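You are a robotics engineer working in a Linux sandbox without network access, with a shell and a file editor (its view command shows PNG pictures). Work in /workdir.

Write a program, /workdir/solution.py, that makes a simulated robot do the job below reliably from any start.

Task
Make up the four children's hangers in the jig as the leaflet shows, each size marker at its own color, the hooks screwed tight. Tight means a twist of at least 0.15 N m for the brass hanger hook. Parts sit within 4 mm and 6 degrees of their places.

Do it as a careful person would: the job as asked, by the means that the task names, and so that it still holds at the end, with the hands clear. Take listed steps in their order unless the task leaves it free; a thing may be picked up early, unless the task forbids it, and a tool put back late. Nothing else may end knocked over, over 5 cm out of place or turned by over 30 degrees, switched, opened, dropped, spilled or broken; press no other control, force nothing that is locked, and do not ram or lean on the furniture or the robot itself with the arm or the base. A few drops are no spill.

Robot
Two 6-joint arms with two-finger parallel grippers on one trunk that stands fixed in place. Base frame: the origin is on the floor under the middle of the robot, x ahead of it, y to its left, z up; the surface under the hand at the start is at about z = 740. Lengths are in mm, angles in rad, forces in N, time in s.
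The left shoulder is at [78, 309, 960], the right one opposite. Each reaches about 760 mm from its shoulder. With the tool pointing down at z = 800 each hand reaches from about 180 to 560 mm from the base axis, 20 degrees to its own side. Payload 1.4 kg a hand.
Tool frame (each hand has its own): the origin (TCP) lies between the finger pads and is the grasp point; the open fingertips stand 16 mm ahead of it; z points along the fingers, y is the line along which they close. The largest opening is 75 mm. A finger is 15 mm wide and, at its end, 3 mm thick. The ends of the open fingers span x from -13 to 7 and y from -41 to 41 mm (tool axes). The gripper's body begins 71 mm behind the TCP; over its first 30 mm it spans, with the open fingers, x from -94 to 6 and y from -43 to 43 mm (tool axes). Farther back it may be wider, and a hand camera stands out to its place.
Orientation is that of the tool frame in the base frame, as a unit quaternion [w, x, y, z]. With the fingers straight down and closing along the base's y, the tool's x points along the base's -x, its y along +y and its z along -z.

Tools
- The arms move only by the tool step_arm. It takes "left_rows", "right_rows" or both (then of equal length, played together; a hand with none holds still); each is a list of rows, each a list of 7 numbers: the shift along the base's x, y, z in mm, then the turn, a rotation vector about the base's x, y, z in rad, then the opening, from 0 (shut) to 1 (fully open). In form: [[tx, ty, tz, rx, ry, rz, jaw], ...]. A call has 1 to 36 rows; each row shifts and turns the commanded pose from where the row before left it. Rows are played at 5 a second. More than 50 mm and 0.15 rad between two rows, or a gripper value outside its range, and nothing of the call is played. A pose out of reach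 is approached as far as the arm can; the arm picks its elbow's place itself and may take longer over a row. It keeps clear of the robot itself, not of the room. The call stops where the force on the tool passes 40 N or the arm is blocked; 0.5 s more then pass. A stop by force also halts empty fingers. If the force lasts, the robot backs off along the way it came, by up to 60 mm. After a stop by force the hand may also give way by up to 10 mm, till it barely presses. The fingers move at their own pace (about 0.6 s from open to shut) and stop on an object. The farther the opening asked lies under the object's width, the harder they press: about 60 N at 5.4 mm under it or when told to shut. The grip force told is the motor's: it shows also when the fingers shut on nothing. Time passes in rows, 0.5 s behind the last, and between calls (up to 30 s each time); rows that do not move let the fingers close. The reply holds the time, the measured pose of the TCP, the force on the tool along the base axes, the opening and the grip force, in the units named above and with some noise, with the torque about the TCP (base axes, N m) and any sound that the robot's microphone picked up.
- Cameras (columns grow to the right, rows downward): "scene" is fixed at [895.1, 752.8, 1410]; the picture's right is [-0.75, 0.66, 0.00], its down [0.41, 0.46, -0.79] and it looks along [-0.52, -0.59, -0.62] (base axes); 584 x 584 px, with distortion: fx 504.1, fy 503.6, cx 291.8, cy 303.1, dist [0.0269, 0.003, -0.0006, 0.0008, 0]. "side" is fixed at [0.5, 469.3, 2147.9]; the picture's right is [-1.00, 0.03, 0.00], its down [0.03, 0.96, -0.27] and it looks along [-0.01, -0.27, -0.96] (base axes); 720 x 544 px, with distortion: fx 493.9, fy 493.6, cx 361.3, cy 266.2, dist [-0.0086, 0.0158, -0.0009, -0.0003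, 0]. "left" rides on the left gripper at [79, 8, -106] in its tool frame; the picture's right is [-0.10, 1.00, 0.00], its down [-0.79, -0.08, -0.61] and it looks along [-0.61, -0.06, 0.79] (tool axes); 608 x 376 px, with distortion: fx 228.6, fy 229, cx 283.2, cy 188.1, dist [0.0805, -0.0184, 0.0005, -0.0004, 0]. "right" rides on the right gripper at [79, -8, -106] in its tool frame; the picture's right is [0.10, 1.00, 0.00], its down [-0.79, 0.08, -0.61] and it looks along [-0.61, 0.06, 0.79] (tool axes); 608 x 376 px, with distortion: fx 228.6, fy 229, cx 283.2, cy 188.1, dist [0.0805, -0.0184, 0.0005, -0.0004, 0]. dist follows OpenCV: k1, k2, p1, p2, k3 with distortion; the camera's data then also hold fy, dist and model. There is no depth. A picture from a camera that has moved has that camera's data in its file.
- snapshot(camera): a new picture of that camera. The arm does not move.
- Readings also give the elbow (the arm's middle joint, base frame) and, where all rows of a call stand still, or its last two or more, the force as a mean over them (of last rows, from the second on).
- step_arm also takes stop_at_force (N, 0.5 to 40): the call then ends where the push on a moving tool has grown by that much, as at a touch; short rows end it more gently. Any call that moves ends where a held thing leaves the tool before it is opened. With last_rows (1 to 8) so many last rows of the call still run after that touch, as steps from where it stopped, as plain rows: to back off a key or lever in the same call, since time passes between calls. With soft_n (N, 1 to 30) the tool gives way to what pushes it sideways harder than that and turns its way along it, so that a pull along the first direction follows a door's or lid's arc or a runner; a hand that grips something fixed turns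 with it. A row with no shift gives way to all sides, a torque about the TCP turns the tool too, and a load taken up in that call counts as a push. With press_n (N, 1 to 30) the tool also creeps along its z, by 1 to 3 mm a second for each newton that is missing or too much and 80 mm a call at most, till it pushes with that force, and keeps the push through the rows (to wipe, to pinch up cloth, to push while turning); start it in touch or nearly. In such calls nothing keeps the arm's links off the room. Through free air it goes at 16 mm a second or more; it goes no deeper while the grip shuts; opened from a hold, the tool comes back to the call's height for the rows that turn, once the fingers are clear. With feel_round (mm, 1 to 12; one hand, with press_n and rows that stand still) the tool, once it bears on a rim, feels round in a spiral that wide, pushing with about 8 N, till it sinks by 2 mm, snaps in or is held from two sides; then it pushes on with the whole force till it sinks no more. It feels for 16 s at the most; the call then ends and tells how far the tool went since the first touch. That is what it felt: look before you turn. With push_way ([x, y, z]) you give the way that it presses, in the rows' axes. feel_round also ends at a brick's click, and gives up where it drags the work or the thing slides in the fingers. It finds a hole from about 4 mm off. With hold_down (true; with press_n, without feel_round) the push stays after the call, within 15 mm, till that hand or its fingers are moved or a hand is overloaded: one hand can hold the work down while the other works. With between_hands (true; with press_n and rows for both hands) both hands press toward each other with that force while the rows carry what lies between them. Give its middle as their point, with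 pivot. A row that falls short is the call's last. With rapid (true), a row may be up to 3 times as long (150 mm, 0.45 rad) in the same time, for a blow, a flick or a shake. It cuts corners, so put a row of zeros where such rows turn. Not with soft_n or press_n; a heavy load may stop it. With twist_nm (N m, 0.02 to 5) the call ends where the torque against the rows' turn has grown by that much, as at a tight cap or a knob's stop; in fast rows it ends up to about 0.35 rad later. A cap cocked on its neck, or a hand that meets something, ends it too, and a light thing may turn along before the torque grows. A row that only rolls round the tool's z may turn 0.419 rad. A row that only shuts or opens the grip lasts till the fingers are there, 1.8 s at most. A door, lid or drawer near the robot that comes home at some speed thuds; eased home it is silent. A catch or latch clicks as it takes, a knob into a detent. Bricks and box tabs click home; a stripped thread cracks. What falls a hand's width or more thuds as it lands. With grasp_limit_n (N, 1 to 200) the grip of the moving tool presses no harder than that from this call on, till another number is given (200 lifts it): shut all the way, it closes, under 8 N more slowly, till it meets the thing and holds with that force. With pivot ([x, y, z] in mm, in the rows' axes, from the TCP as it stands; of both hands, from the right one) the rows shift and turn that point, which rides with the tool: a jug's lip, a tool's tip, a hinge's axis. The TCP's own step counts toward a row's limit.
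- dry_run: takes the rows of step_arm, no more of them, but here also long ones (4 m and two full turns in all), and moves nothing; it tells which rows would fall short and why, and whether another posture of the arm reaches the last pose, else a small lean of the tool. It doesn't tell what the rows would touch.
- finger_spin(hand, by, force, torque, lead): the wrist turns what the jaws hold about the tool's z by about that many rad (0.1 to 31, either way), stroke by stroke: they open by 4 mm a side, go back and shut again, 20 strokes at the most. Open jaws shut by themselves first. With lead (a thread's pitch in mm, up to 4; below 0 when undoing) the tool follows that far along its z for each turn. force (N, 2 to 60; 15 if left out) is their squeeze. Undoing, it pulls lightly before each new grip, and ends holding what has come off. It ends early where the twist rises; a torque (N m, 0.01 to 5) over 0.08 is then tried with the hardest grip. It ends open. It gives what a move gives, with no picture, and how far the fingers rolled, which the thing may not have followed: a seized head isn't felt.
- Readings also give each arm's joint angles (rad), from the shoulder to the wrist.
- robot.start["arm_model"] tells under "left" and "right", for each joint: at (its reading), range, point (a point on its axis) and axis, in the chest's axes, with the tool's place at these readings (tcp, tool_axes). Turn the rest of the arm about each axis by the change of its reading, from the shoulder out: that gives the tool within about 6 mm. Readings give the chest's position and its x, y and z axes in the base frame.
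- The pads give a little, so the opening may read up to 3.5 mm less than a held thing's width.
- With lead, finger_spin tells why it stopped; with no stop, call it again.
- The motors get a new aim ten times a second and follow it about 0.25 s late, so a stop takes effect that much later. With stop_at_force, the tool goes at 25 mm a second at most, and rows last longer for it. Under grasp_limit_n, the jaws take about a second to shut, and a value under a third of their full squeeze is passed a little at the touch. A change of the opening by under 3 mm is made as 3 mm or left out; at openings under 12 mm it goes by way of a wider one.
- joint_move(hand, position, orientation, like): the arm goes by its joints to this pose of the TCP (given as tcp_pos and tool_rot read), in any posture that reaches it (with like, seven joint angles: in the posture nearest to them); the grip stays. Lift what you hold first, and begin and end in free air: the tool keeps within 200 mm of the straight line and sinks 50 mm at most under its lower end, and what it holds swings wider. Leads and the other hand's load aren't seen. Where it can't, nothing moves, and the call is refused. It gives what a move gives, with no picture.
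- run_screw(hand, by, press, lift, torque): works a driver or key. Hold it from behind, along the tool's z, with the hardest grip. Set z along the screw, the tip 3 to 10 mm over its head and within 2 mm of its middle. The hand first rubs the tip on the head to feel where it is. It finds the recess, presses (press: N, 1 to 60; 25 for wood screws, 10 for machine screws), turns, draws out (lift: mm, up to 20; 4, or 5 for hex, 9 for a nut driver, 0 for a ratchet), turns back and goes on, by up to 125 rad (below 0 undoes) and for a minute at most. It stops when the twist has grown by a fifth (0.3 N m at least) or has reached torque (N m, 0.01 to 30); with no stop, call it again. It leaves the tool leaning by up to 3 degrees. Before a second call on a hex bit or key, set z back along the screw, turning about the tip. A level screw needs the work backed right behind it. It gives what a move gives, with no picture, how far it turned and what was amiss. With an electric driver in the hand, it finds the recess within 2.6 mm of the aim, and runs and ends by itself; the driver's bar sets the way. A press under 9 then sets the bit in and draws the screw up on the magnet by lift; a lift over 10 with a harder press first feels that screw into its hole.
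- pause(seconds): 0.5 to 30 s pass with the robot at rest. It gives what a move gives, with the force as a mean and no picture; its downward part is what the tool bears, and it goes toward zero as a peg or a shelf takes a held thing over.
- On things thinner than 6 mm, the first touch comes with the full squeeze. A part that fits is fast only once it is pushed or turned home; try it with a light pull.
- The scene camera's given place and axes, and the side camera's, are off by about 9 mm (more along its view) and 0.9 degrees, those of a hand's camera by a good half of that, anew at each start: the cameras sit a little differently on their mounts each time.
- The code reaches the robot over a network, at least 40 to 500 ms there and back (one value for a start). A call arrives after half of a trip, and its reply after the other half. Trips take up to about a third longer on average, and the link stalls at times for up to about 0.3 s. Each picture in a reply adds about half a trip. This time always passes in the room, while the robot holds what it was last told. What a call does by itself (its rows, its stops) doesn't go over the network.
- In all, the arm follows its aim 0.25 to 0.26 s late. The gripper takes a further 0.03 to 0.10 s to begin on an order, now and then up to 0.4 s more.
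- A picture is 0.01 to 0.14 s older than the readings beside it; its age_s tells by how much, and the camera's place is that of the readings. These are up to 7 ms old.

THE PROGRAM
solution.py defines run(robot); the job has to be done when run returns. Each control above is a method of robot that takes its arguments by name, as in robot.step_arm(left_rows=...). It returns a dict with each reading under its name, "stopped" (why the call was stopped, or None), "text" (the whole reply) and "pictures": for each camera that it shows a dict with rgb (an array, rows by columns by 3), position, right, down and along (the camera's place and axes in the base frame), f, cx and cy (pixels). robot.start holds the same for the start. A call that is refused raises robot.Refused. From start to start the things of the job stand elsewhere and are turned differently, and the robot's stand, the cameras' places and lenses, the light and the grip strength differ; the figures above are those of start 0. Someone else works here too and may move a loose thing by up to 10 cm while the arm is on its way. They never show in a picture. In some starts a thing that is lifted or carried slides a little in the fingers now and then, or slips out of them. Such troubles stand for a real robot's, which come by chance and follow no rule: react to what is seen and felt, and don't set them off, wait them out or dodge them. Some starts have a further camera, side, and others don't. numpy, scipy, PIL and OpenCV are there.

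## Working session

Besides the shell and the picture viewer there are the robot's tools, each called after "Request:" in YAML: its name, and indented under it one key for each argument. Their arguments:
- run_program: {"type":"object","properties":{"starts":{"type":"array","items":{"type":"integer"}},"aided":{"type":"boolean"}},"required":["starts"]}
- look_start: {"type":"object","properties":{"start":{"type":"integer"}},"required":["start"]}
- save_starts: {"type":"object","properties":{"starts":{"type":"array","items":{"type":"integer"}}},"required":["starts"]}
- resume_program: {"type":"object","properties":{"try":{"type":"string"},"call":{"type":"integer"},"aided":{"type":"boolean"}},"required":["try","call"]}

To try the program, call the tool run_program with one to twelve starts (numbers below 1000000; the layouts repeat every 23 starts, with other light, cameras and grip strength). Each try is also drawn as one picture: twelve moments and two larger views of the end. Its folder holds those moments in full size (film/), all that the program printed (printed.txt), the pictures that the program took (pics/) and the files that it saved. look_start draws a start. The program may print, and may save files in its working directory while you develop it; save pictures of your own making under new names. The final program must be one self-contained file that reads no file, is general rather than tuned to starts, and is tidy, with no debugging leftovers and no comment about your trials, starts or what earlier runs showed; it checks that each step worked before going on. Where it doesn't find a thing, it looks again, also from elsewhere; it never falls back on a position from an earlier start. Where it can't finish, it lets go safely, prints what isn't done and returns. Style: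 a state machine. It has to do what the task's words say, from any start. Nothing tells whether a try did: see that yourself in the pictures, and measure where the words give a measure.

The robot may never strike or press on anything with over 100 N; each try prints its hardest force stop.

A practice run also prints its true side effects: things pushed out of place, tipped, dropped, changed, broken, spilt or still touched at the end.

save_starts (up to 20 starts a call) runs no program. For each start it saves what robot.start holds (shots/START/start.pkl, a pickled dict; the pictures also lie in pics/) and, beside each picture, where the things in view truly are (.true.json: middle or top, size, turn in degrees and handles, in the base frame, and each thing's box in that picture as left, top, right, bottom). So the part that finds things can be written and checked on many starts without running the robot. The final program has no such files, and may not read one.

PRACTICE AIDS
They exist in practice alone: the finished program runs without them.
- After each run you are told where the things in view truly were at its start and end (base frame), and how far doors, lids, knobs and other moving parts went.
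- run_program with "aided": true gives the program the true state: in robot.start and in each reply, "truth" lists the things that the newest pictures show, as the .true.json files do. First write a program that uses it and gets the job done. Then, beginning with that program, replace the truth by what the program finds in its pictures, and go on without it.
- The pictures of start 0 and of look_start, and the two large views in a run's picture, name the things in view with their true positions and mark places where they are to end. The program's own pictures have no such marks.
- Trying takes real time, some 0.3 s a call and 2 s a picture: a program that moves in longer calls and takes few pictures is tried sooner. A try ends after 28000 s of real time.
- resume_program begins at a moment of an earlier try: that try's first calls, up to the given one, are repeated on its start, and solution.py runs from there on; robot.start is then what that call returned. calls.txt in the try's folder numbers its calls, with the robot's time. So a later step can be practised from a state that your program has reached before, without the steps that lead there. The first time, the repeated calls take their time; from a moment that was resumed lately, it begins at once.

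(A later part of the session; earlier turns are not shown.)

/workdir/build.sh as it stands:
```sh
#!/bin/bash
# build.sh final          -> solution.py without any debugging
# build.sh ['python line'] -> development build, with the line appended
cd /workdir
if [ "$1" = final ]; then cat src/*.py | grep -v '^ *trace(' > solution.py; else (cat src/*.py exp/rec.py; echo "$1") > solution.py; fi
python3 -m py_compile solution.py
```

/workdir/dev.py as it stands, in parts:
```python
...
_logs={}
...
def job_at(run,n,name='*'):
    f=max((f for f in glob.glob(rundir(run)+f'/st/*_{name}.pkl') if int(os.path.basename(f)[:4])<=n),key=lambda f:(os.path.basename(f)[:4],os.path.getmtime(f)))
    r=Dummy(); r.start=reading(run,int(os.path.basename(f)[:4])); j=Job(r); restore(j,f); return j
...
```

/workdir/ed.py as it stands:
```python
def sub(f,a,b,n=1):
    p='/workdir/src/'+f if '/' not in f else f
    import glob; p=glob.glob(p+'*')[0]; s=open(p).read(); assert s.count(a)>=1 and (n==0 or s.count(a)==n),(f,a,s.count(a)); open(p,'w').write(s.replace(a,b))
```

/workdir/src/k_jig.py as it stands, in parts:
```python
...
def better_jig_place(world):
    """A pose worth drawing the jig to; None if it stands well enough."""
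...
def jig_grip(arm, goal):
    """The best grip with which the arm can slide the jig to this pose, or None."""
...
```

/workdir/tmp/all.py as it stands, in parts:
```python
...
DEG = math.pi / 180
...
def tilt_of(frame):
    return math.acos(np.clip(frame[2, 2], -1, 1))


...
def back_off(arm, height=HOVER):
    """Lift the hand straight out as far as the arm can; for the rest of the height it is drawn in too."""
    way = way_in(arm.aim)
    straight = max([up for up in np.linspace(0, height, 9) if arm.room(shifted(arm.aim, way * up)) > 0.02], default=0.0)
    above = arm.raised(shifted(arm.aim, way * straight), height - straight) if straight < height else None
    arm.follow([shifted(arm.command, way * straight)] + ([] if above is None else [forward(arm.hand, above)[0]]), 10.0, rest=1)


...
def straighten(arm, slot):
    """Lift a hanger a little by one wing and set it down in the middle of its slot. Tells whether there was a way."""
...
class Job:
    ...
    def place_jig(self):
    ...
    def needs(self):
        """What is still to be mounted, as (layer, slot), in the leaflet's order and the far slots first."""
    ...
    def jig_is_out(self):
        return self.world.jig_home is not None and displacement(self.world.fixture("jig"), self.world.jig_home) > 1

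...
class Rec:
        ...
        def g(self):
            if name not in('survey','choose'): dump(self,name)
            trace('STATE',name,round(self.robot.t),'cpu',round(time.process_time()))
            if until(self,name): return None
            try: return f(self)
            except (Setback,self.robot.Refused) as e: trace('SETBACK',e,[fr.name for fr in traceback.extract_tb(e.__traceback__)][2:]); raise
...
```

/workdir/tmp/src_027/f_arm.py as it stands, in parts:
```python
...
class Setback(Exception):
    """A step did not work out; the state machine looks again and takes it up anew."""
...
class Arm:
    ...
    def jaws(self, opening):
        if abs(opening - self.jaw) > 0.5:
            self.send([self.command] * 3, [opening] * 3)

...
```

```bash
cd /workdir && cat > tmp/p4.py <<'E'
from ed import sub
sub('l_','''def straighten(arm, slot):
    """Lift a hanger a little by one wing and set it down in the middle of its slot."""
''','''def straighten(arm, slot):
    """Lift a hanger a little by one wing and set it down in the middle of its slot. Tells whether there was a way."""
''')
sub('l_','''        raise Setback("the hanger cannot be reached")
''','''        return False
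''')
sub('l_','''    arm.jaws(grip.opening)
    back_off(arm)
''','''    arm.jaws(grip.opening)
    back_off(arm)
    return True
''')
sub('m_','''        straighten(self.left, self.slot)
''','''        if not any(straighten(arm, self.slot) for arm in (self.left, self.right)):
            raise Setback("the hanger cannot be reached")
''')
sub('m_','''        if not any(self.needs()) and not crooked:
''','''        if self.jig_is_out():
            print("Not done: the jig is not back where it stood.")
        if not any(self.needs()) and not crooked:
''')
E
PYTHONPATH=. python3 tmp/p4.py; cat > tmp/j5.py <<'E'
from dev import *
import dev
dev.trace=lambda *a:None
for d in sorted(glob.glob('runs/'+os.environ['PAT'])):
    run=os.path.basename(d); f=sorted(glob.glob(d+'/st/*place_jig.pkl'))[0]; j=job_at(run,int(os.path.basename(f)[:4]),'place_jig'); w=j.world; t=time.time()
    goal=better_jig_place(w); g=None if goal is None else jig_grip(j.left,goal)
    print(run,'stay' if goal is None else None if g is None else (g[:3,3].round(),round(180-tilt_of(g)/DEG)),'%.0fs'%(time.time()-t)); dev._logs.clear()
E
PAT='024_*' python3 -c "exec(open('tmp/j5.py').read())"; rm -rf tmp/mix; cp -r src tmp/mix; cp tmp/src_023/e_rig.py tmp/src_023/f_arm.py tmp/mix; SRC=tmp/mix PAT='023_*' python3 -c "exec(open('tmp/j5.py').read())"; sed -n 44,135p src/k_jig.py
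```

```text
024_start1 (array([-33.,  -0.,  50.]), 0) 1s
024_start12 (array([33.,  0., 50.]), 0) 1s
024_start20 (array([33., -0., 50.]), 0) 1s
024_start25 (array([-33.,   0.,  50.]), 0) 1s
023_start1 (array([-33.,  -0.,  50.]), 0) 1s
023_start12 (array([33.,  0., 50.]), 0) 1s
023_start14 stay 0s
023_start15 (array([-33.,  -0.,  50.]), 0) 1s
023_start17 (array([33., -0., 50.]), 0) 1s
023_start19 (array([33.,  0., 50.]), 0) 1s
023_start20 (array([33., -0., 50.]), 0) 1s
023_start21 (array([33., -0., 50.]), 0) 1s
023_start22 (array([33., -0., 50.]), 0) 1s
023_start23 (array([-33.,  -0.,  50.]), 0) 1s
023_start25 (array([-33.,   0.,  50.]), 0) 1s
023_start30 (array([33., -0., 50.]), 0) 1s


def ways_back(world):
    """Poses at or toward the jig's old place to which it can be slid with the hangers in it, the best first."""
    start, home = world.fixture("jig"), world.jig_home
    load = [(SHAPES["jig"], np.eye(4))] + [(part.shape, inverse(start) @ part.pose) for part in world.mounted()]
    others = [(SHAPES[name], world.fixture(name)) for name in ("rack", "mat")] + [part.solid for part in world.loose()]

    def room(place):
        return gap([(shape, place @ local) for shape, local in load], others, 8.0)

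    shifts = [np.zeros(3)] + [level(angle * DEG) * length for length in (14, 28) for angle in range(0, 360, 45)]
    goals = [shifted(blend(start, home, share), shift) for share in (1, 0.8, 0.6, 0.4) for shift in shifts]
    for goal in sorted(goals, key=lambda goal: displacement(goal, home)):
        if displacement(goal, home) < displacement(start, home) - 0.3:
            if all(room(blend(start, goal, share)) > room(start) - 2 for share in np.linspace(1, 0, 12)):
                yield goal


def displacement(frame, home):
    """How far a fixture is from its place; up to 1 is near enough."""
    length, angle = apart(frame, home)
    return max(length / 34, angle / (22 * DEG))


def wall_grips(loaded):
    """Costs and poses of the tool in the jig's frame, across a pair of walls: from their end if hangers are in it."""
    stances = itertools.product((-29, -35, -41), (50, 55, 60)) if loaded else itertools.product((0, -20, 20), (0, 10, 20, 30))
    for (y, pitch), x, side in itertools.product(stances, SLOTS, (1, -1)):
        local = pad_at(np.array([x, side * y, JIG_TOP - (3 if loaded else 12)]), tool_axes(side * math.pi / 2, pitch * DEG), FINGERTIP)
        yield abs(x) / 40 + abs(y) / (5 if loaded else 40) + pitch / 10, local


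def jig_grip(arm, goal):
    """The best grip with which the arm can slide the jig to this pose, or None."""
    world = arm.world
    start, hangers, others = world.fixture("jig"), [part.solid for part in world.mounted()], world.solids(["jig"] + world.mounted())
    places = [blend(start, goal, share) for share in np.linspace(0, 1, 5)]

    def extra(local):
        leaning = [hand_solids(arm.hand, start @ local @ pose(rotation=turn(EY * lean * DEG)), WALLS) for lean in (-5, 5)]
        if any(gap(hand, hangers, 3.0) < 3 for hand in leaning):
            return np.inf
        return max(crowding(arm, start @ local, 42.0, hangers), *(crowding(arm, place @ local, 42.0, others) for place in places))

    return cheapest([(cost + max(strain(arm, place @ local) for place in places), local) for cost, local in wall_grips(bool(hangers))], extra)


def slide_jig(arm, local, goal):
    """Take the jig with this grip and slide it over the table; the arm is soft, so its aim has to lead."""
    world, start = arm.world, arm.world.fixture("jig")
    arm.make_way(start[:3, 3])
    arm.jaws(42.0)
    arm.travel(shifted(start @ local, EZ * 45))
    view = arm.observe()
    trace("slide", arm.hand, local[:3, 3], view.seen, show(start, world.fixture("jig")), show(start, goal))
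    if view.seen.get("jig", 0) < 0.3:
        raise Setback("the jig is not where it was")
    descend(arm, world.fixture("jig") @ local, 34.0)
    arm.shut(70)
    if abs(arm.opening - WALLS) > 4:
        raise Setback("the fingers missed the jig")
    world.jig_home = start if world.jig_home is None else world.jig_home
    length, angle = apart(start, goal)
    count, lead = math.ceil(max(length / 14, angle / (4 * DEG)) * (2 if world.mounted() else 1)), np.r_[0, 0, 2.0, 0, 0, 0]
    for step in range(1, count + 10):
        wanted = arm.as_read(blend(start, goal, min(1.0, step / count)) @ local)
        try:
            if arm.follow([pose(wanted[:3, 3] + lead[:3], turn(lead[3:]) @ wanted[:3, :3])], 6.0, rest=1):
                break
        except Bump:
            break
        behind = np.r_[wanted[:3, 3] - arm.read[:3, 3], turn_vector(wanted[:3, :3] @ arm.read[:3, :3].T)]
        trace("  drag", step, behind / [1, 1, 1, DEG, DEG, DEG], lead / [1, 1, 1, DEG, DEG, DEG], arm.force, arm.moment, arm.opening)
        if step >= count and norm(behind[:2]) < 6 and abs(behind[5]) < 3 * DEG:
            break
        lead += 0.45 * behind
        lead *= np.repeat([min(1.0, 90 / norm(lead[:3])), min(1.0, 0.7 / norm(lead[3:]))], 3)
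    arm.follow([arm.read], 15.0, rest=2)
    frame = arm.tool @ inverse(local)
    world.rig.place("jig", SHAPES["jig"], (frame[0, 3], frame[1, 3], heading(frame[:3, 0])), Rig.PLACE / 2)
    arm.jaws(42.0)
    back_off(arm, 45.0)
```

```bash
cd /workdir && ./build.sh "UNTIL=lambda job,name: job.attempts['setbacks']>10 or job.robot.t>5500" && rm -rf tmp/src_030 && cp -r src tmp/src_030 && df -h /workdir | tail -1
```

```text
/dev/vda        252G  4.8G   77G   6% /
```

Request:
run_program:
  starts: [24,26,27,28,29,31,32,33,34,36,39,41]
  aided: true

```text
start 24: the program ran to its end; ended at 3364 s after 1940 calls; force stops 0; side effects: none; picture: runs/030_start24/film.png
truly, at the start (base frame, mm): hanger jig middle [485.0, 210.0, 771.0], turned -12.0 degrees; hanger body middle [470.0, 513.0, 795.0], turned 8.0 degrees; cedar ring middle [518.0, -59.0, 752.0], turned 42.0 degrees; pink size marker middle [491.0, -189.0, 756.0], turned -36.0 degrees; hanger body middle [476.0, 473.0, 795.0], turned 8.0 degrees; cedar ring middle [390.0, -18.0, 752.0], turned 176.0 degrees; yellow size marker middle [510.0, -1.0, 752.0], turned -166.0 degrees; hanger body middle [482.0, 434.0, 795.0], turned 8.0 degrees; cedar ring middle [547.0, -282.0, 752.0], turned -25.0 degrees; green size marker middle [505.0, -230.0, 756.0], turned 99.0 degrees; hanger body middle [488.0, 394.0, 795.0], turned 8.0 degrees; cedar ring middle [383.0, -185.0, 750.0], turned -158.0 degrees; blue size marker middle [506.0, -141.0, 756.0], turned 16.0 degrees; brass hanger hook middle [759.0, -62.0, 745.0], turned 70.0 degrees; brass hanger hook middle [630.0, -59.0, 749.0], turned -69.0 degrees; brass hanger hook middle [544.0, -205.0, 753.0], turned 91.0 degrees
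truly, at the end (base frame, mm): hanger jig middle [477.0, 196.0, 771.0], turned -15.0 degrees; hanger body middle [382.0, 222.0, 803.0], turned 74.0 degrees; cedar ring middle [510.0, 187.0, 822.0], turned 115.0 degrees; pink size marker middle [381.0, 223.0, 835.0], turned -12.0 degrees; hanger body middle [445.0, 205.0, 803.0], turned 75.0 degrees; cedar ring middle [573.0, 170.0, 822.0], turned -90.0 degrees; yellow size marker middle [446.0, 206.0, 835.0], turned -90.0 degrees; hanger body middle [509.0, 188.0, 803.0], turned 74.0 degrees; cedar ring middle [382.0, 223.0, 822.0], turned 156.0 degrees; green size marker middle [510.0, 188.0, 835.0], turned 174.0 degrees; hanger body middle [573.0, 171.0, 803.0], turned 74.0 degrees; cedar ring middle [446.0, 205.0, 822.0], turned -80.0 degrees; blue size marker middle [572.0, 170.0, 835.0], turned 107.0 degrees; brass hanger hook middle [445.0, 205.0, 883.0], turned -105.0 degrees; brass hanger hook middle [573.0, 170.0, 883.0], turned -105.0 degrees; brass hanger hook middle [509.0, 187.0, 883.0], turned -104.0 degrees
Setback: the green is not where it was.
Setback: the hook's thread does not take.
Setback: the jig is not where it was.
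Setback: the jig is not where it was.
Setback: the jig is not where it was.
All four hangers are made up.

start 26: the program ran to its end; ended at 2443 s after 1330 calls; force stops 0; side effects: none; picture: runs/030_start26/film.png
truly, at the start (base frame, mm): hanger jig middle [479.0, 205.0, 771.0], turned -92.0 degrees; hanger body middle [475.0, 587.0, 795.0], turned -1.0 degrees; cedar ring middle [544.0, -243.0, 749.0], turned 180.0 degrees; pink size marker middle [529.0, -180.0, 756.0], turned -38.0 degrees; hanger body middle [474.0, 547.0, 795.0], turned -1.0 degrees; cedar ring middle [476.0, -126.0, 752.0], turned 34.0 degrees; yellow size marker middle [449.0, 8.0, 756.0], turned -102.0 degrees; hanger body middle [473.0, 507.0, 795.0], turned -1.0 degrees; cedar ring middle [381.0, -129.0, 749.0], turned -149.0 degrees; green size marker middle [466.0, -215.0, 756.0], turned -146.0 degrees; hanger body middle [473.0, 467.0, 795.0], turned -1.0 degrees; cedar ring middle [387.0, -221.0, 751.0], turned -111.0 degrees; blue size marker middle [525.0, -39.0, 756.0], turned 99.0 degrees; brass hanger hook middle [591.0, 12.0, 751.0], turned 145.0 degrees; brass hanger hook middle [587.0, -48.0, 752.0], turned 54.0 degrees; brass hanger hook middle [607.0, -132.0, 750.0], turned 101.0 degrees
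truly, at the end (base frame, mm): hanger jig middle [459.0, 226.0, 771.0], turned -92.0 degrees; hanger body middle [463.0, 325.0, 803.0], turned -3.0 degrees; cedar ring middle [461.0, 260.0, 823.0], turned -83.0 degrees; pink size marker middle [464.0, 325.0, 835.0], turned -30.0 degrees; hanger body middle [461.0, 259.0, 803.0], turned -3.0 degrees; cedar ring middle [458.0, 194.0, 822.0], turned 50.0 degrees; yellow size marker middle [461.0, 260.0, 835.0], turned -71.0 degrees; hanger body middle [458.0, 193.0, 803.0], turned -2.0 degrees; cedar ring middle [456.0, 128.0, 822.0], turned -155.0 degrees; green size marker middle [459.0, 194.0, 835.0], turned -133.0 degrees; hanger body middle [455.0, 127.0, 803.0], turned -2.0 degrees; cedar ring middle [464.0, 325.0, 822.0], turned -89.0 degrees; blue size marker middle [456.0, 127.0, 835.0], turned 107.0 degrees; brass hanger hook middle [455.0, 127.0, 883.0], turned -178.0 degrees; brass hanger hook middle [458.0, 193.0, 883.0], turned -179.0 degrees; brass hanger hook middle [463.0, 325.0, 883.0], turned 177.0 degrees
Setback: the green is not where it was.
All four hangers are made up.

start 27: the program ran to its end; ended at 1317 s after 732 calls; force stops 0; side effects: none; picture: runs/030_start27/film.png
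truly, at the start (base frame, mm): hanger jig middle [549.0, 104.0, 771.0], turned 4.0 degrees; hanger body middle [520.0, 523.0, 795.0], turned -1.0 degrees; cedar ring middle [468.0, -24.0, 752.0], turned 57.0 degrees; pink size marker middle [423.0, -179.0, 756.0], turned 23.0 degrees; hanger body middle [520.0, 483.0, 795.0], turned -1.0 degrees; cedar ring middle [559.0, -166.0, 752.0], turned 13.0 degrees; yellow size marker middle [517.0, -53.0, 756.0], turned -92.0 degrees; hanger body middle [519.0, 443.0, 795.0], turned -1.0 degrees; cedar ring middle [401.0, -127.0, 750.0], turned -59.0 degrees; green size marker middle [499.0, -280.0, 756.0], turned 150.0 degrees; hanger body middle [518.0, 403.0, 795.0], turned -1.0 degrees; cedar ring middle [442.0, -249.0, 752.0], turned 88.0 degrees; blue size marker middle [457.0, -131.0, 756.0], turned -44.0 degrees; brass hanger hook middle [638.0, -46.0, 748.0], turned -139.0 degrees; brass hanger hook middle [617.0, -155.0, 751.0], turned 38.0 degrees; brass hanger hook middle [588.0, -220.0, 753.0], turned -99.0 degrees
truly, at the end (base frame, mm): hanger jig middle [441.0, 173.0, 771.0], turned 72.0 degrees; hanger body middle [472.0, 267.0, 803.0], turned -18.0 degrees; cedar ring middle [473.0, 267.0, 822.0], turned -172.0 degrees; pink size marker middle [412.0, 79.0, 835.0], turned 49.0 degrees; hanger body middle [452.0, 204.0, 803.0], turned -18.0 degrees; cedar ring middle [452.0, 204.0, 822.0], turned -64.0 degrees; yellow size marker middle [430.0, 141.0, 835.0], turned -82.0 degrees; hanger body middle [431.0, 141.0, 803.0], turned -18.0 degrees; cedar ring middle [412.0, 77.0, 823.0], turned -78.0 degrees; green size marker middle [452.0, 204.0, 835.0], turned -171.0 degrees; hanger body middle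 [411.0, 78.0, 803.0], turned -18.0 degrees; cedar ring middle [430.0, 141.0, 823.0], turned 98.0 degrees; blue size marker middle [473.0, 267.0, 835.0], turned 1.0 degrees; brass hanger hook middle [638.0, -46.0, 748.0], turned -139.0 degrees; brass hanger hook middle [617.0, -155.0, 751.0], turned 38.0 degrees; brass hanger hook middle [588.0, -220.0, 753.0], turned -99.0 degrees
Traceback (most recent call last):
  File "solution.py", line 184, in gravity_torques
    tool, points, axes = forward(hand, joints)
                         ~~~~~~~^^^^^^^^^^^^^^
  File "solution.py", line 147, in forward
    for point, axis, angle in zip(JOINT_POINTS, (-side * EZ, EY, EY, EY, side * EZ, -side * EX), joints - JOINT_HOME):
                                                                                                 ~~~~~~~^~~~~~~~~~~~
TypeError: unsupported operand type(s) for -: 'NoneType' and 'float'

start 28: the program ran to its end; ended at 2958 s after 1518 calls; force stops 0; side effects: none; picture: runs/030_start28/film.png
truly, at the start (base frame, mm): hanger jig middle [417.0, 151.0, 771.0], turned 149.0 degrees; hanger body middle [488.0, 479.0, 795.0], turned -6.0 degrees; cedar ring middle [329.0, -61.0, 749.0], turned 16.0 degrees; pink size marker middle [387.0, -222.0, 756.0], turned 158.0 degrees; hanger body middle [484.0, 439.0, 795.0], turned -6.0 degrees; cedar ring middle [340.0, -135.0, 752.0], turned -133.0 degrees; yellow size marker middle [423.0, -75.0, 756.0], turned -174.0 degrees; hanger body middle [480.0, 399.0, 795.0], turned -6.0 degrees; cedar ring middle [331.0, -213.0, 749.0], turned -91.0 degrees; green size marker middle [446.0, -268.0, 756.0], turned 72.0 degrees; hanger body middle [476.0, 360.0, 795.0], turned -6.0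 degrees; cedar ring middle [357.0, -332.0, 752.0], turned -11.0 degrees; blue size marker middle [423.0, -169.0, 756.0], turned 17.0 degrees; brass hanger hook middle [574.0, -48.0, 745.0], turned 14.0 degrees; brass hanger hook middle [555.0, -158.0, 750.0], turned -117.0 degrees; brass hanger hook middle [518.0, -228.0, 788.0], turned 0.0 degrees
truly, at the end (base frame, mm): hanger jig middle [416.0, 147.0, 771.0], turned 147.0 degrees; hanger body middle [333.0, 200.0, 803.0], turned 57.0 degrees; cedar ring middle [500.0, 93.0, 822.0], turned 70.0 degrees; pink size marker middle [499.0, 94.0, 835.0], turned -148.0 degrees; hanger body middle [388.0, 165.0, 803.0], turned 57.0 degrees; cedar ring middle [443.0, 128.0, 822.0], turned -62.0 degrees; yellow size marker middle [444.0, 129.0, 835.0], turned 152.0 degrees; hanger body middle [444.0, 129.0, 803.0], turned 57.0 degrees; cedar ring middle [387.0, 165.0, 822.0], turned -21.0 degrees; green size marker middle [387.0, 165.0, 835.0], turned -155.0 degrees; hanger body middle [499.0, 94.0, 803.0], turned 57.0 degrees; cedar ring middle [332.0, 201.0, 822.0], turned 155.0 degrees; blue size marker middle [332.0, 200.0, 835.0], turned 71.0 degrees; brass hanger hook middle [499.0, 93.0, 883.0], turned -121.0 degrees; brass hanger hook middle [333.0, 200.0, 883.0], turned -123.0 degrees; brass hanger hook middle [444.0, 130.0, 883.0], turned 58.0 degrees
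Setback: no free way for the left hand.
Setback: something is in the way of the fingers.
All four hangers are made up.

start 29: the program ran to its end; ended at 2751 s after 1362 calls; force stops 0; side effects: none; picture: runs/030_start29/film.png
truly, at the start (base frame, mm): hanger jig middle [508.0, 220.0, 771.0], turned -90.0 degrees; hanger body middle [529.0, 552.0, 795.0], turned 10.0 degrees; cedar ring middle [428.0, 44.0, 751.0], turned 30.0 degrees; pink size marker middle [498.0, -128.0, 756.0], turned -90.0 degrees; hanger body middle [537.0, 513.0, 795.0], turned 10.0 degrees; cedar ring middle [450.0, -117.0, 752.0], turned 57.0 degrees; yellow size marker middle [524.0, 39.0, 756.0], turned 35.0 degrees; hanger body middle [544.0, 474.0, 795.0], turned 10.0 degrees; cedar ring middle [379.0, -145.0, 749.0], turned 100.0 degrees; green size marker middle [496.0, -174.0, 756.0], turned 32.0 degrees; hanger body middle [551.0, 434.0, 795.0], turned 10.0 degrees; cedar ring middle [387.0, -33.0, 751.0], turned -155.0 degrees; blue size marker middle [505.0, -31.0, 756.0], turned 137.0 degrees; brass hanger hook middle [617.0, 56.0, 745.0], turned -150.0 degrees; brass hanger hook middle [677.0, -36.0, 745.0], turned 176.0 degrees; brass hanger hook middle [547.0, -128.0, 753.0], turned -58.0 degrees
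truly, at the end (base frame, mm): hanger jig middle [503.0, 217.0, 771.0], turned -92.0 degrees; hanger body middle [506.0, 316.0, 803.0], turned -2.0 degrees; cedar ring middle [501.0, 119.0, 822.0], turned 139.0 degrees; pink size marker middle [505.0, 316.0, 835.0], turned -34.0 degrees; hanger body middle [504.0, 250.0, 803.0], turned -2.0 degrees; cedar ring middle [506.0, 316.0, 822.0], turned 112.0 degrees; yellow size marker middle [504.0, 250.0, 835.0], turned 52.0 degrees; hanger body middle [502.0, 184.0, 803.0], turned -2.0 degrees; cedar ring middle [503.0, 249.0, 822.0], turned 153.0 degrees; green size marker middle [502.0, 184.0, 835.0], turned 39.0 degrees; hanger body middle [500.0, 118.0, 803.0], turned -2.0 degrees; cedar ring middle [501.0, 185.0, 822.0], turned -9.0 degrees; blue size marker middle [500.0, 118.0, 835.0], turned 147.0 degrees; brass hanger hook middle [499.0, 119.0, 883.0], turned 178.0 degrees; brass hanger hook middle [504.0, 250.0, 883.0], turned -2.0 degrees; brass hanger hook middle [502.0, 184.0, 883.0], turned -1.0 degrees
Setback: the left hand was stopped on its way.
All four hangers are made up.

start 31: the program ran to its end; ended at 3096 s after 1756 calls; force stops 0; side effects: none; picture: runs/030_start31/film.png
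truly, at the start (base frame, mm): hanger jig middle [419.0, 209.0, 771.0], turned 10.0 degrees; hanger body middle [502.0, 524.0, 795.0], turned 5.0 degrees; cedar ring middle [336.0, -26.0, 752.0], turned 25.0 degrees; pink size marker middle [430.0, -106.0, 756.0], turned 64.0 degrees; hanger body middle [506.0, 484.0, 795.0], turned 5.0 degrees; cedar ring middle [366.0, -74.0, 752.0], turned 99.0 degrees; yellow size marker middle [415.0, 55.0, 750.0], turned -176.0 degrees; hanger body middle [509.0, 444.0, 795.0], turned 5.0 degrees; cedar ring middle [358.0, -129.0, 752.0], turned -177.0 degrees; green size marker middle [479.0, -248.0, 750.0], turned 16.0 degrees; hanger body middle [513.0, 404.0, 795.0], turned 5.0 degrees; cedar ring middle [395.0, -234.0, 752.0], turned 40.0 degrees; blue size marker middle [434.0, -64.0, 756.0], turned -81.0 degrees; brass hanger hook middle [627.0, 19.0, 745.0], turned 172.0 degrees; brass hanger hook middle [520.0, -33.0, 750.0], turned -63.0 degrees; brass hanger hook middle [481.0, -101.0, 753.0], turned 98.0 degrees
truly, at the end (base frame, mm): hanger jig middle [338.0, 214.0, 771.0], turned 87.0 degrees; hanger body middle [343.0, 313.0, 803.0], turned -4.0 degrees; cedar ring middle [333.0, 115.0, 822.0], turned 39.0 degrees; pink size marker middle [333.0, 115.0, 835.0], turned 48.0 degrees; hanger body middle [340.0, 247.0, 803.0], turned -3.0 degrees; cedar ring middle [336.0, 181.0, 822.0], turned 148.0 degrees; yellow size marker middle [336.0, 181.0, 835.0], turned 140.0 degrees; hanger body middle [336.0, 181.0, 803.0], turned -3.0 degrees; cedar ring middle [340.0, 246.0, 822.0], turned 49.0 degrees; green size marker middle [340.0, 247.0, 835.0], turned 101.0 degrees; hanger body middle [333.0, 115.0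, 803.0], turned -3.0 degrees; cedar ring middle [343.0, 313.0, 822.0], turned 106.0 degrees; blue size marker middle [344.0, 313.0, 835.0], turned 52.0 degrees; brass hanger hook middle [340.0, 247.0, 883.0], turned 178.0 degrees; brass hanger hook middle [333.0, 115.0, 883.0], turned 177.0 degrees; brass hanger hook middle [336.0, 181.0, 883.0], turned 178.0 degrees
Setback: the jig is not where it was.
Setback: the hook slipped out of the fingers.
Setback: no free way for the left hand.
Not done: the jig is not back where it stood.
All four hangers are made up.

start 32: the program ran to its end; ended at 3066 s after 1454 calls; force stops 0; side effects: none; picture: runs/030_start32/film.png
truly, at the start (base frame, mm): hanger jig middle [437.0, 138.0, 771.0], turned 13.0 degrees; hanger body middle [417.0, 503.0, 795.0], turned 24.0 degrees; cedar ring middle [390.0, -11.0, 752.0], turned 98.0 degrees; pink size marker middle [448.0, -178.0, 756.0], turned -90.0 degrees; hanger body middle [433.0, 467.0, 795.0], turned 24.0 degrees; cedar ring middle [380.0, -112.0, 752.0], turned 90.0 degrees; yellow size marker middle [448.0, -46.0, 756.0], turned -90.0 degrees; hanger body middle [449.0, 431.0, 795.0], turned 24.0 degrees; cedar ring middle [377.0, -216.0, 752.0], turned -156.0 degrees; green size marker middle [472.0, -249.0, 756.0], turned 163.0 degrees; hanger body middle [466.0, 394.0, 795.0], turned 24.0 degrees; cedar ring middle [402.0, -279.0, 752.0], turned -65.0 degrees; blue size marker middle [450.0, -129.0, 756.0], turned -28.0 degrees; brass hanger hook middle [680.0, -114.0, 745.0], turned -117.0 degrees; brass hanger hook middle [579.0, -158.0, 748.0], turned 138.0 degrees; brass hanger hook middle [518.0, -178.0, 788.0], turned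 0.0 degrees
truly, at the end (base frame, mm): hanger jig middle [435.0, 137.0, 771.0], turned 16.0 degrees; hanger body middle [530.0, 165.0, 803.0], turned -73.0 degrees; cedar ring middle [529.0, 166.0, 822.0], turned 117.0 degrees; pink size marker middle [341.0, 108.0, 835.0], turned -118.0 degrees; hanger body middle [467.0, 147.0, 803.0], turned -73.0 degrees; cedar ring middle [466.0, 148.0, 822.0], turned -177.0 degrees; yellow size marker middle [403.0, 128.0, 835.0], turned 159.0 degrees; hanger body middle [404.0, 128.0, 803.0], turned -73.0 degrees; cedar ring middle [403.0, 128.0, 822.0], turned -163.0 degrees; green size marker middle [466.0, 147.0, 835.0], turned 150.0 degrees; hanger body middle [340.0, 109.0, 803.0], turned -73.0 degrees; cedar ring middle [340.0, 110.0, 822.0], turned -35.0 degrees; blue size marker middle [529.0, 166.0, 835.0], turned -2.0 degrees; brass hanger hook middle [404.0, 128.0, 883.0], turned 106.0 degrees; brass hanger hook middle [467.0, 147.0, 883.0], turned 105.0 degrees; brass hanger hook middle [530.0, 166.0, 883.0], turned 104.0 degrees
All four hangers are made up.

start 33: the program ran to its end; ended at 3574 s after 1713 calls; force stops 0; side effects: none; picture: runs/030_start33/film.png
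truly, at the start (base frame, mm): hanger jig middle [411.0, 248.0, 771.0], turned 161.0 degrees; hanger body middle [418.0, 540.0, 795.0], turned 8.0 degrees; cedar ring middle [386.0, 54.0, 749.0], turned -140.0 degrees; pink size marker middle [448.0, -128.0, 756.0], turned -90.0 degrees; hanger body middle [424.0, 500.0, 795.0], turned 8.0 degrees; cedar ring middle [474.0, -38.0, 752.0], turned 89.0 degrees; yellow size marker middle [424.0, 1.0, 756.0], turned 9.0 degrees; hanger body middle [429.0, 460.0, 795.0], turned 8.0 degrees; cedar ring middle [413.0, -233.0, 752.0], turned 145.0 degrees; green size marker middle [458.0, -174.0, 756.0], turned 110.0 degrees; hanger body middle [435.0, 421.0, 795.0], turned 8.0 degrees; cedar ring middle [331.0, -239.0, 749.0], turned 153.0 degrees; blue size marker middle [435.0, -84.0, 756.0], turned 16.0 degrees; brass hanger hook middle [594.0, 62.0, 745.0], turned 168.0 degrees; brass hanger hook middle [689.0, -48.0, 745.0], turned -106.0 degrees; brass hanger hook middle [503.0, -134.0, 753.0], turned 123.0 degrees
truly, at the end (base frame, mm): hanger jig middle [405.0, 256.0, 771.0], turned 166.0 degrees; hanger body middle [501.0, 232.0, 803.0], turned -104.0 degrees; cedar ring middle [501.0, 232.0, 822.0], turned -146.0 degrees; pink size marker middle [501.0, 233.0, 835.0], turned -110.0 degrees; hanger body middle [437.0, 248.0, 803.0], turned -103.0 degrees; cedar ring middle [437.0, 247.0, 822.0], turned -47.0 degrees; yellow size marker middle [438.0, 249.0, 835.0], turned -5.0 degrees; hanger body middle [373.0, 264.0, 803.0], turned -103.0 degrees; cedar ring middle [309.0, 279.0, 822.0], turned 6.0 degrees; green size marker middle [374.0, 264.0, 835.0], turned 69.0 degrees; hanger body middle [309.0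, 280.0, 803.0], turned -103.0 degrees; cedar ring middle [374.0, 263.0, 822.0], turned 91.0 degrees; blue size marker middle [308.0, 279.0, 835.0], turned -5.0 degrees; brass hanger hook middle [501.0, 233.0, 883.0], turned 76.0 degrees; brass hanger hook middle [309.0, 280.0, 883.0], turned 76.0 degrees; brass hanger hook middle [437.0, 249.0, 883.0], turned 77.0 degrees
Setback: the hook slipped out of the fingers.
Setback: the hook slipped out of the fingers.
All four hangers are made up.

start 34: the program ran to its end; ended at 4455 s after 2371 calls; force stops 0; side effects: none; picture: runs/030_start34/film.png
truly, at the start (base frame, mm): hanger jig middle [505.0, 204.0, 771.0], turned 180.0 degrees; hanger body middle [466.0, 444.0, 795.0], turned 3.0 degrees; cedar ring middle [412.0, -85.0, 752.0], turned -49.0 degrees; pink size marker middle [498.0, -228.0, 756.0], turned -90.0 degrees; hanger body middle [468.0, 404.0, 795.0], turned 3.0 degrees; cedar ring middle [471.0, -151.0, 752.0], turned 4.0 degrees; yellow size marker middle [524.0, -63.0, 756.0], turned -116.0 degrees; hanger body middle [470.0, 364.0, 795.0], turned 3.0 degrees; cedar ring middle [430.0, -228.0, 752.0], turned 90.0 degrees; green size marker middle [498.0, -294.0, 756.0], turned -90.0 degrees; hanger body middle [473.0, 324.0, 795.0], turned 3.0 degrees; cedar ring middle [419.0, -288.0, 752.0], turned 23.0 degrees; blue size marker middle [383.0, -143.0, 752.0], turned 29.0 degrees; brass hanger hook middle [595.0, -119.0, 752.0], turned 150.0 degrees; brass hanger hook middle [568.0, -162.0, 788.0], turned 0.0 degrees; brass hanger hook middle [556.0, -246.0, 753.0], turned -14.0 degrees
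truly, at the end (base frame, mm): hanger jig middle [495.0, 179.0, 771.0], turned -174.0 degrees; hanger body middle [593.0, 189.0, 803.0], turned -84.0 degrees; cedar ring middle [397.0, 170.0, 822.0], turned -7.0 degrees; pink size marker middle [594.0, 189.0, 835.0], turned -119.0 degrees; hanger body middle [528.0, 182.0, 803.0], turned -84.0 degrees; cedar ring middle [583.0, 284.0, 744.0], turned -170.0 degrees; yellow size marker middle [524.0, -63.0, 756.0], turned -116.0 degrees; hanger body middle [463.0, 175.0, 803.0], turned -84.0 degrees; cedar ring middle [593.0, 189.0, 822.0], turned 48.0 degrees; green size marker middle [463.0, 174.0, 835.0], turned -137.0 degrees; hanger body middle [396.0, 169.0, 803.0], turned -84.0 degrees; cedar ring middle [463.0, 175.0, 823.0], turned -38.0 degrees; blue size marker middle [396.0, 169.0, 835.0], turned -60.0 degrees; brass hanger hook middle [593.0, 189.0, 883.0], turned 96.0 degrees; brass hanger hook middle [396.0, 168.0, 883.0], turned -83.0 degrees; brass hanger hook middle [463.0, 174.0, 883.0], turned -87.0 degrees
Not done: the ring at the yellow patch.
Not done: the size marker at the yellow patch.
Not done: the hook at the yellow patch.

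start 36: the program ran to its end; ended at 3575 s after 1730 calls; force stops 0; side effects: none; picture: runs/030_start36/film.png
truly, at the start (base frame, mm): hanger jig middle [409.0, 217.0, 771.0], turned 12.0 degrees; hanger body middle [455.0, 591.0, 795.0], turned 7.0 degrees; cedar ring middle [410.0, 51.0, 752.0], turned -40.0 degrees; pink size marker middle [448.0, -78.0, 756.0], turned -90.0 degrees; hanger body middle [459.0, 551.0, 795.0], turned 7.0 degrees; cedar ring middle [558.0, -150.0, 751.0], turned -167.0 degrees; yellow size marker middle [467.0, 88.0, 756.0], turned 39.0 degrees; hanger body middle [464.0, 511.0, 795.0], turned 7.0 degrees; cedar ring middle [398.0, -64.0, 752.0], turned -170.0 degrees; green size marker middle [407.0, -132.0, 756.0], turned 42.0 degrees; hanger body middle [469.0, 472.0, 795.0], turned 7.0 degrees; cedar ring middle [341.0, -115.0, 752.0], turned 96.0 degrees; blue size marker middle [468.0, -26.0, 756.0], turned -62.0 degrees; brass hanger hook middle [574.0, 64.0, 748.0], turned -145.0 degrees; brass hanger hook middle [569.0, -38.0, 750.0], turned 140.0 degrees; brass hanger hook middle [518.0, -78.0, 788.0], turned 0.0 degrees
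truly, at the end (base frame, mm): hanger jig middle [413.0, 224.0, 771.0], turned 15.0 degrees; hanger body middle [509.0, 249.0, 803.0], turned -75.0 degrees; cedar ring middle [509.0, 248.0, 822.0], turned -55.0 degrees; pink size marker middle [317.0, 199.0, 835.0], turned -102.0 degrees; hanger body middle [445.0, 233.0, 803.0], turned -75.0 degrees; cedar ring middle [318.0, 199.0, 822.0], turned 169.0 degrees; yellow size marker middle [382.0, 215.0, 835.0], turned -12.0 degrees; hanger body middle [381.0, 216.0, 803.0], turned -75.0 degrees; cedar ring middle [446.0, 233.0, 822.0], turned -110.0 degrees; green size marker middle [446.0, 232.0, 835.0], turned 24.0 degrees; hanger body middle [317.0, 200.0, 803.0], turned -75.0 degrees; cedar ring middle [382.0, 215.0, 822.0], turned 89.0 degrees; blue size marker middle [509.0, 249.0, 835.0], turned -112.0 degrees; brass hanger hook middle [317.0, 200.0, 883.0], turned 107.0 degrees; brass hanger hook middle [445.0, 233.0, 883.0], turned 110.0 degrees; brass hanger hook middle [509.0, 250.0, 883.0], turned 105.0 degrees
Setback: the jig is not to be seen.
Setback: the body slipped out of the fingers.
All four hangers are made up.

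start 39: the program ran to its end; ended at 5285 s after 2668 calls; force stops 0; side effects: none; picture: runs/030_start39/film.png
truly, at the start (base frame, mm): hanger jig middle [451.0, 169.0, 771.0], turned -5.0 degrees; hanger body middle [528.0, 487.0, 795.0], turned 7.0 degrees; cedar ring middle [552.0, -73.0, 752.0], turned -120.0 degrees; pink size marker middle [489.0, -213.0, 756.0], turned -102.0 degrees; hanger body middle [533.0, 447.0, 795.0], turned 7.0 degrees; cedar ring middle [436.0, -134.0, 752.0], turned 78.0 degrees; yellow size marker middle [496.0, -73.0, 756.0], turned -171.0 degrees; hanger body middle [537.0, 407.0, 795.0], turned 7.0 degrees; cedar ring middle [422.0, -199.0, 752.0], turned 78.0 degrees; green size marker middle [476.0, -291.0, 756.0], turned 153.0 degrees; hanger body middle [542.0, 367.0, 795.0], turned 7.0 degrees; cedar ring middle [616.0, -341.0, 744.0], turned 147.0 degrees; blue size marker middle [523.0, -130.0, 756.0], turned -174.0 degrees; brass hanger hook middle [613.0, -128.0, 750.0], turned 103.0 degrees; brass hanger hook middle [592.0, -195.0, 753.0], turned 179.0 degrees; brass hanger hook middle [575.0, -249.0, 750.0], turned -137.0 degrees
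truly, at the end (base frame, mm): hanger jig middle [453.0, 167.0, 771.0], turned -2.0 degrees; hanger body middle [552.0, 164.0, 803.0], turned -91.0 degrees; cedar ring middle [137.0, 133.0, 63.0], turned -165.0 degrees; pink size marker middle [354.0, 171.0, 835.0], turned -174.0 degrees; hanger body middle [487.0, 166.0, 803.0], turned -92.0 degrees; cedar ring middle [355.0, 172.0, 822.0], turned 18.0 degrees; yellow size marker middle [420.0, 168.0, 835.0], turned 113.0 degrees; hanger body middle [420.0, 168.0, 803.0], turned -91.0 degrees; cedar ring middle [552.0, 165.0, 822.0], turned 77.0 degrees; green size marker middle [476.0, -291.0, 756.0], turned 153.0 degrees; hanger body middle [354.0, 171.0, 803.0], turned -91.0 degrees; cedar ring middle [421.0, 168.0, 822.0], turned 124.0 degrees; blue size marker middle [553.0, 164.0, 835.0], turned 156.0 degrees; brass hanger hook middle [354.0, 171.0, 883.0], turned 91.0 degrees; brass hanger hook middle [592.0, -195.0, 753.0], turned 179.0 degrees; brass hanger hook middle [420.0, 168.0, 883.0], turned -89.0 degrees
Setback: the ring cannot be brought to its place.
Setback: the body slipped out of the fingers.
Setback: the fingers missed the hanger.
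Setback: the fingers missed the hanger.
Setback: the hook slipped out of the fingers.
Not done: the ring at the green patch.
Not done: the size marker at the green patch.
Not done: the hook at the green patch.

start 41: the program ran to its end; ended at 2331 s after 1370 calls; force stops 0; side effects: none; picture: runs/030_start41/film.png
truly, at the start (base frame, mm): hanger jig middle [453.0, 272.0, 771.0], turned 95.0 degrees; hanger body middle [447.0, 604.0, 795.0], turned -9.0 degrees; cedar ring middle [400.0, -159.0, 752.0], turned -177.0 degrees; pink size marker middle [410.0, -59.0, 756.0], turned 74.0 degrees; hanger body middle [441.0, 565.0, 795.0], turned -9.0 degrees; cedar ring middle [339.0, -20.0, 752.0], turned 94.0 degrees; yellow size marker middle [285.0, 68.0, 752.0], turned 11.0 degrees; hanger body middle [435.0, 525.0, 795.0], turned -9.0 degrees; cedar ring middle [344.0, -86.0, 752.0], turned 94.0 degrees; green size marker middle [469.0, -197.0, 750.0], turned -175.0 degrees; hanger body middle [428.0, 486.0, 795.0], turned -9.0 degrees; cedar ring middle [337.0, -150.0, 752.0], turned 161.0 degrees; blue size marker middle [407.0, -15.0, 756.0], turned -86.0 degrees; brass hanger hook middle [472.0, 56.0, 788.0], turned 4.0 degrees; brass hanger hook middle [477.0, -10.0, 788.0], turned 4.0 degrees; brass hanger hook middle [482.0, -75.0, 788.0], turned 4.0 degrees
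truly, at the end (base frame, mm): hanger jig middle [453.0, 272.0, 771.0], turned 95.0 degrees; hanger body middle [443.0, 371.0, 803.0], turned 5.0 degrees; cedar ring middle [450.0, 306.0, 822.0], turned -155.0 degrees; pink size marker middle [463.0, 173.0, 835.0], turned 160.0 degrees; hanger body middle [450.0, 305.0, 803.0], turned 5.0 degrees; cedar ring middle [462.0, 174.0, 822.0], turned 125.0 degrees; yellow size marker middle [457.0, 240.0, 835.0], turned 161.0 degrees; hanger body middle [456.0, 239.0, 803.0], turned 5.0 degrees; cedar ring middle [455.0, 239.0, 822.0], turned 144.0 degrees; green size marker middle [450.0, 304.0, 835.0], turned -18.0 degrees; hanger body middle [462.0, 174.0, 803.0], turned 5.0 degrees; cedar ring middle [443.0, 371.0, 823.0], turned 113.0 degrees; blue size marker middle [442.0, 371.0, 835.0], turned 13.0 degrees; brass hanger hook middle [463.0, 174.0, 883.0], turned 4.0 degrees; brass hanger hook middle [456.0, 239.0, 883.0], turned 7.0 degrees; brass hanger hook middle [387.0, 342.0, 756.0], turned 88.0 degrees
Setback: the fingers missed the hook's loop.
Setback: there is no way to take the hook.
Setback: there is no way to take the hook.
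Setback: there is no way to take the hook.
Setback: there is no way to take the hook.
Setback: there is no way to take the hook.
Setback: there is no way to take the hook.
Setback: there is no way to take the hook.
Setback: there is no way to take the hook.
Setback: there is no way to take the hook.
Setback: there is no way to take the hook.
Not done: the hook at the green patch.
```

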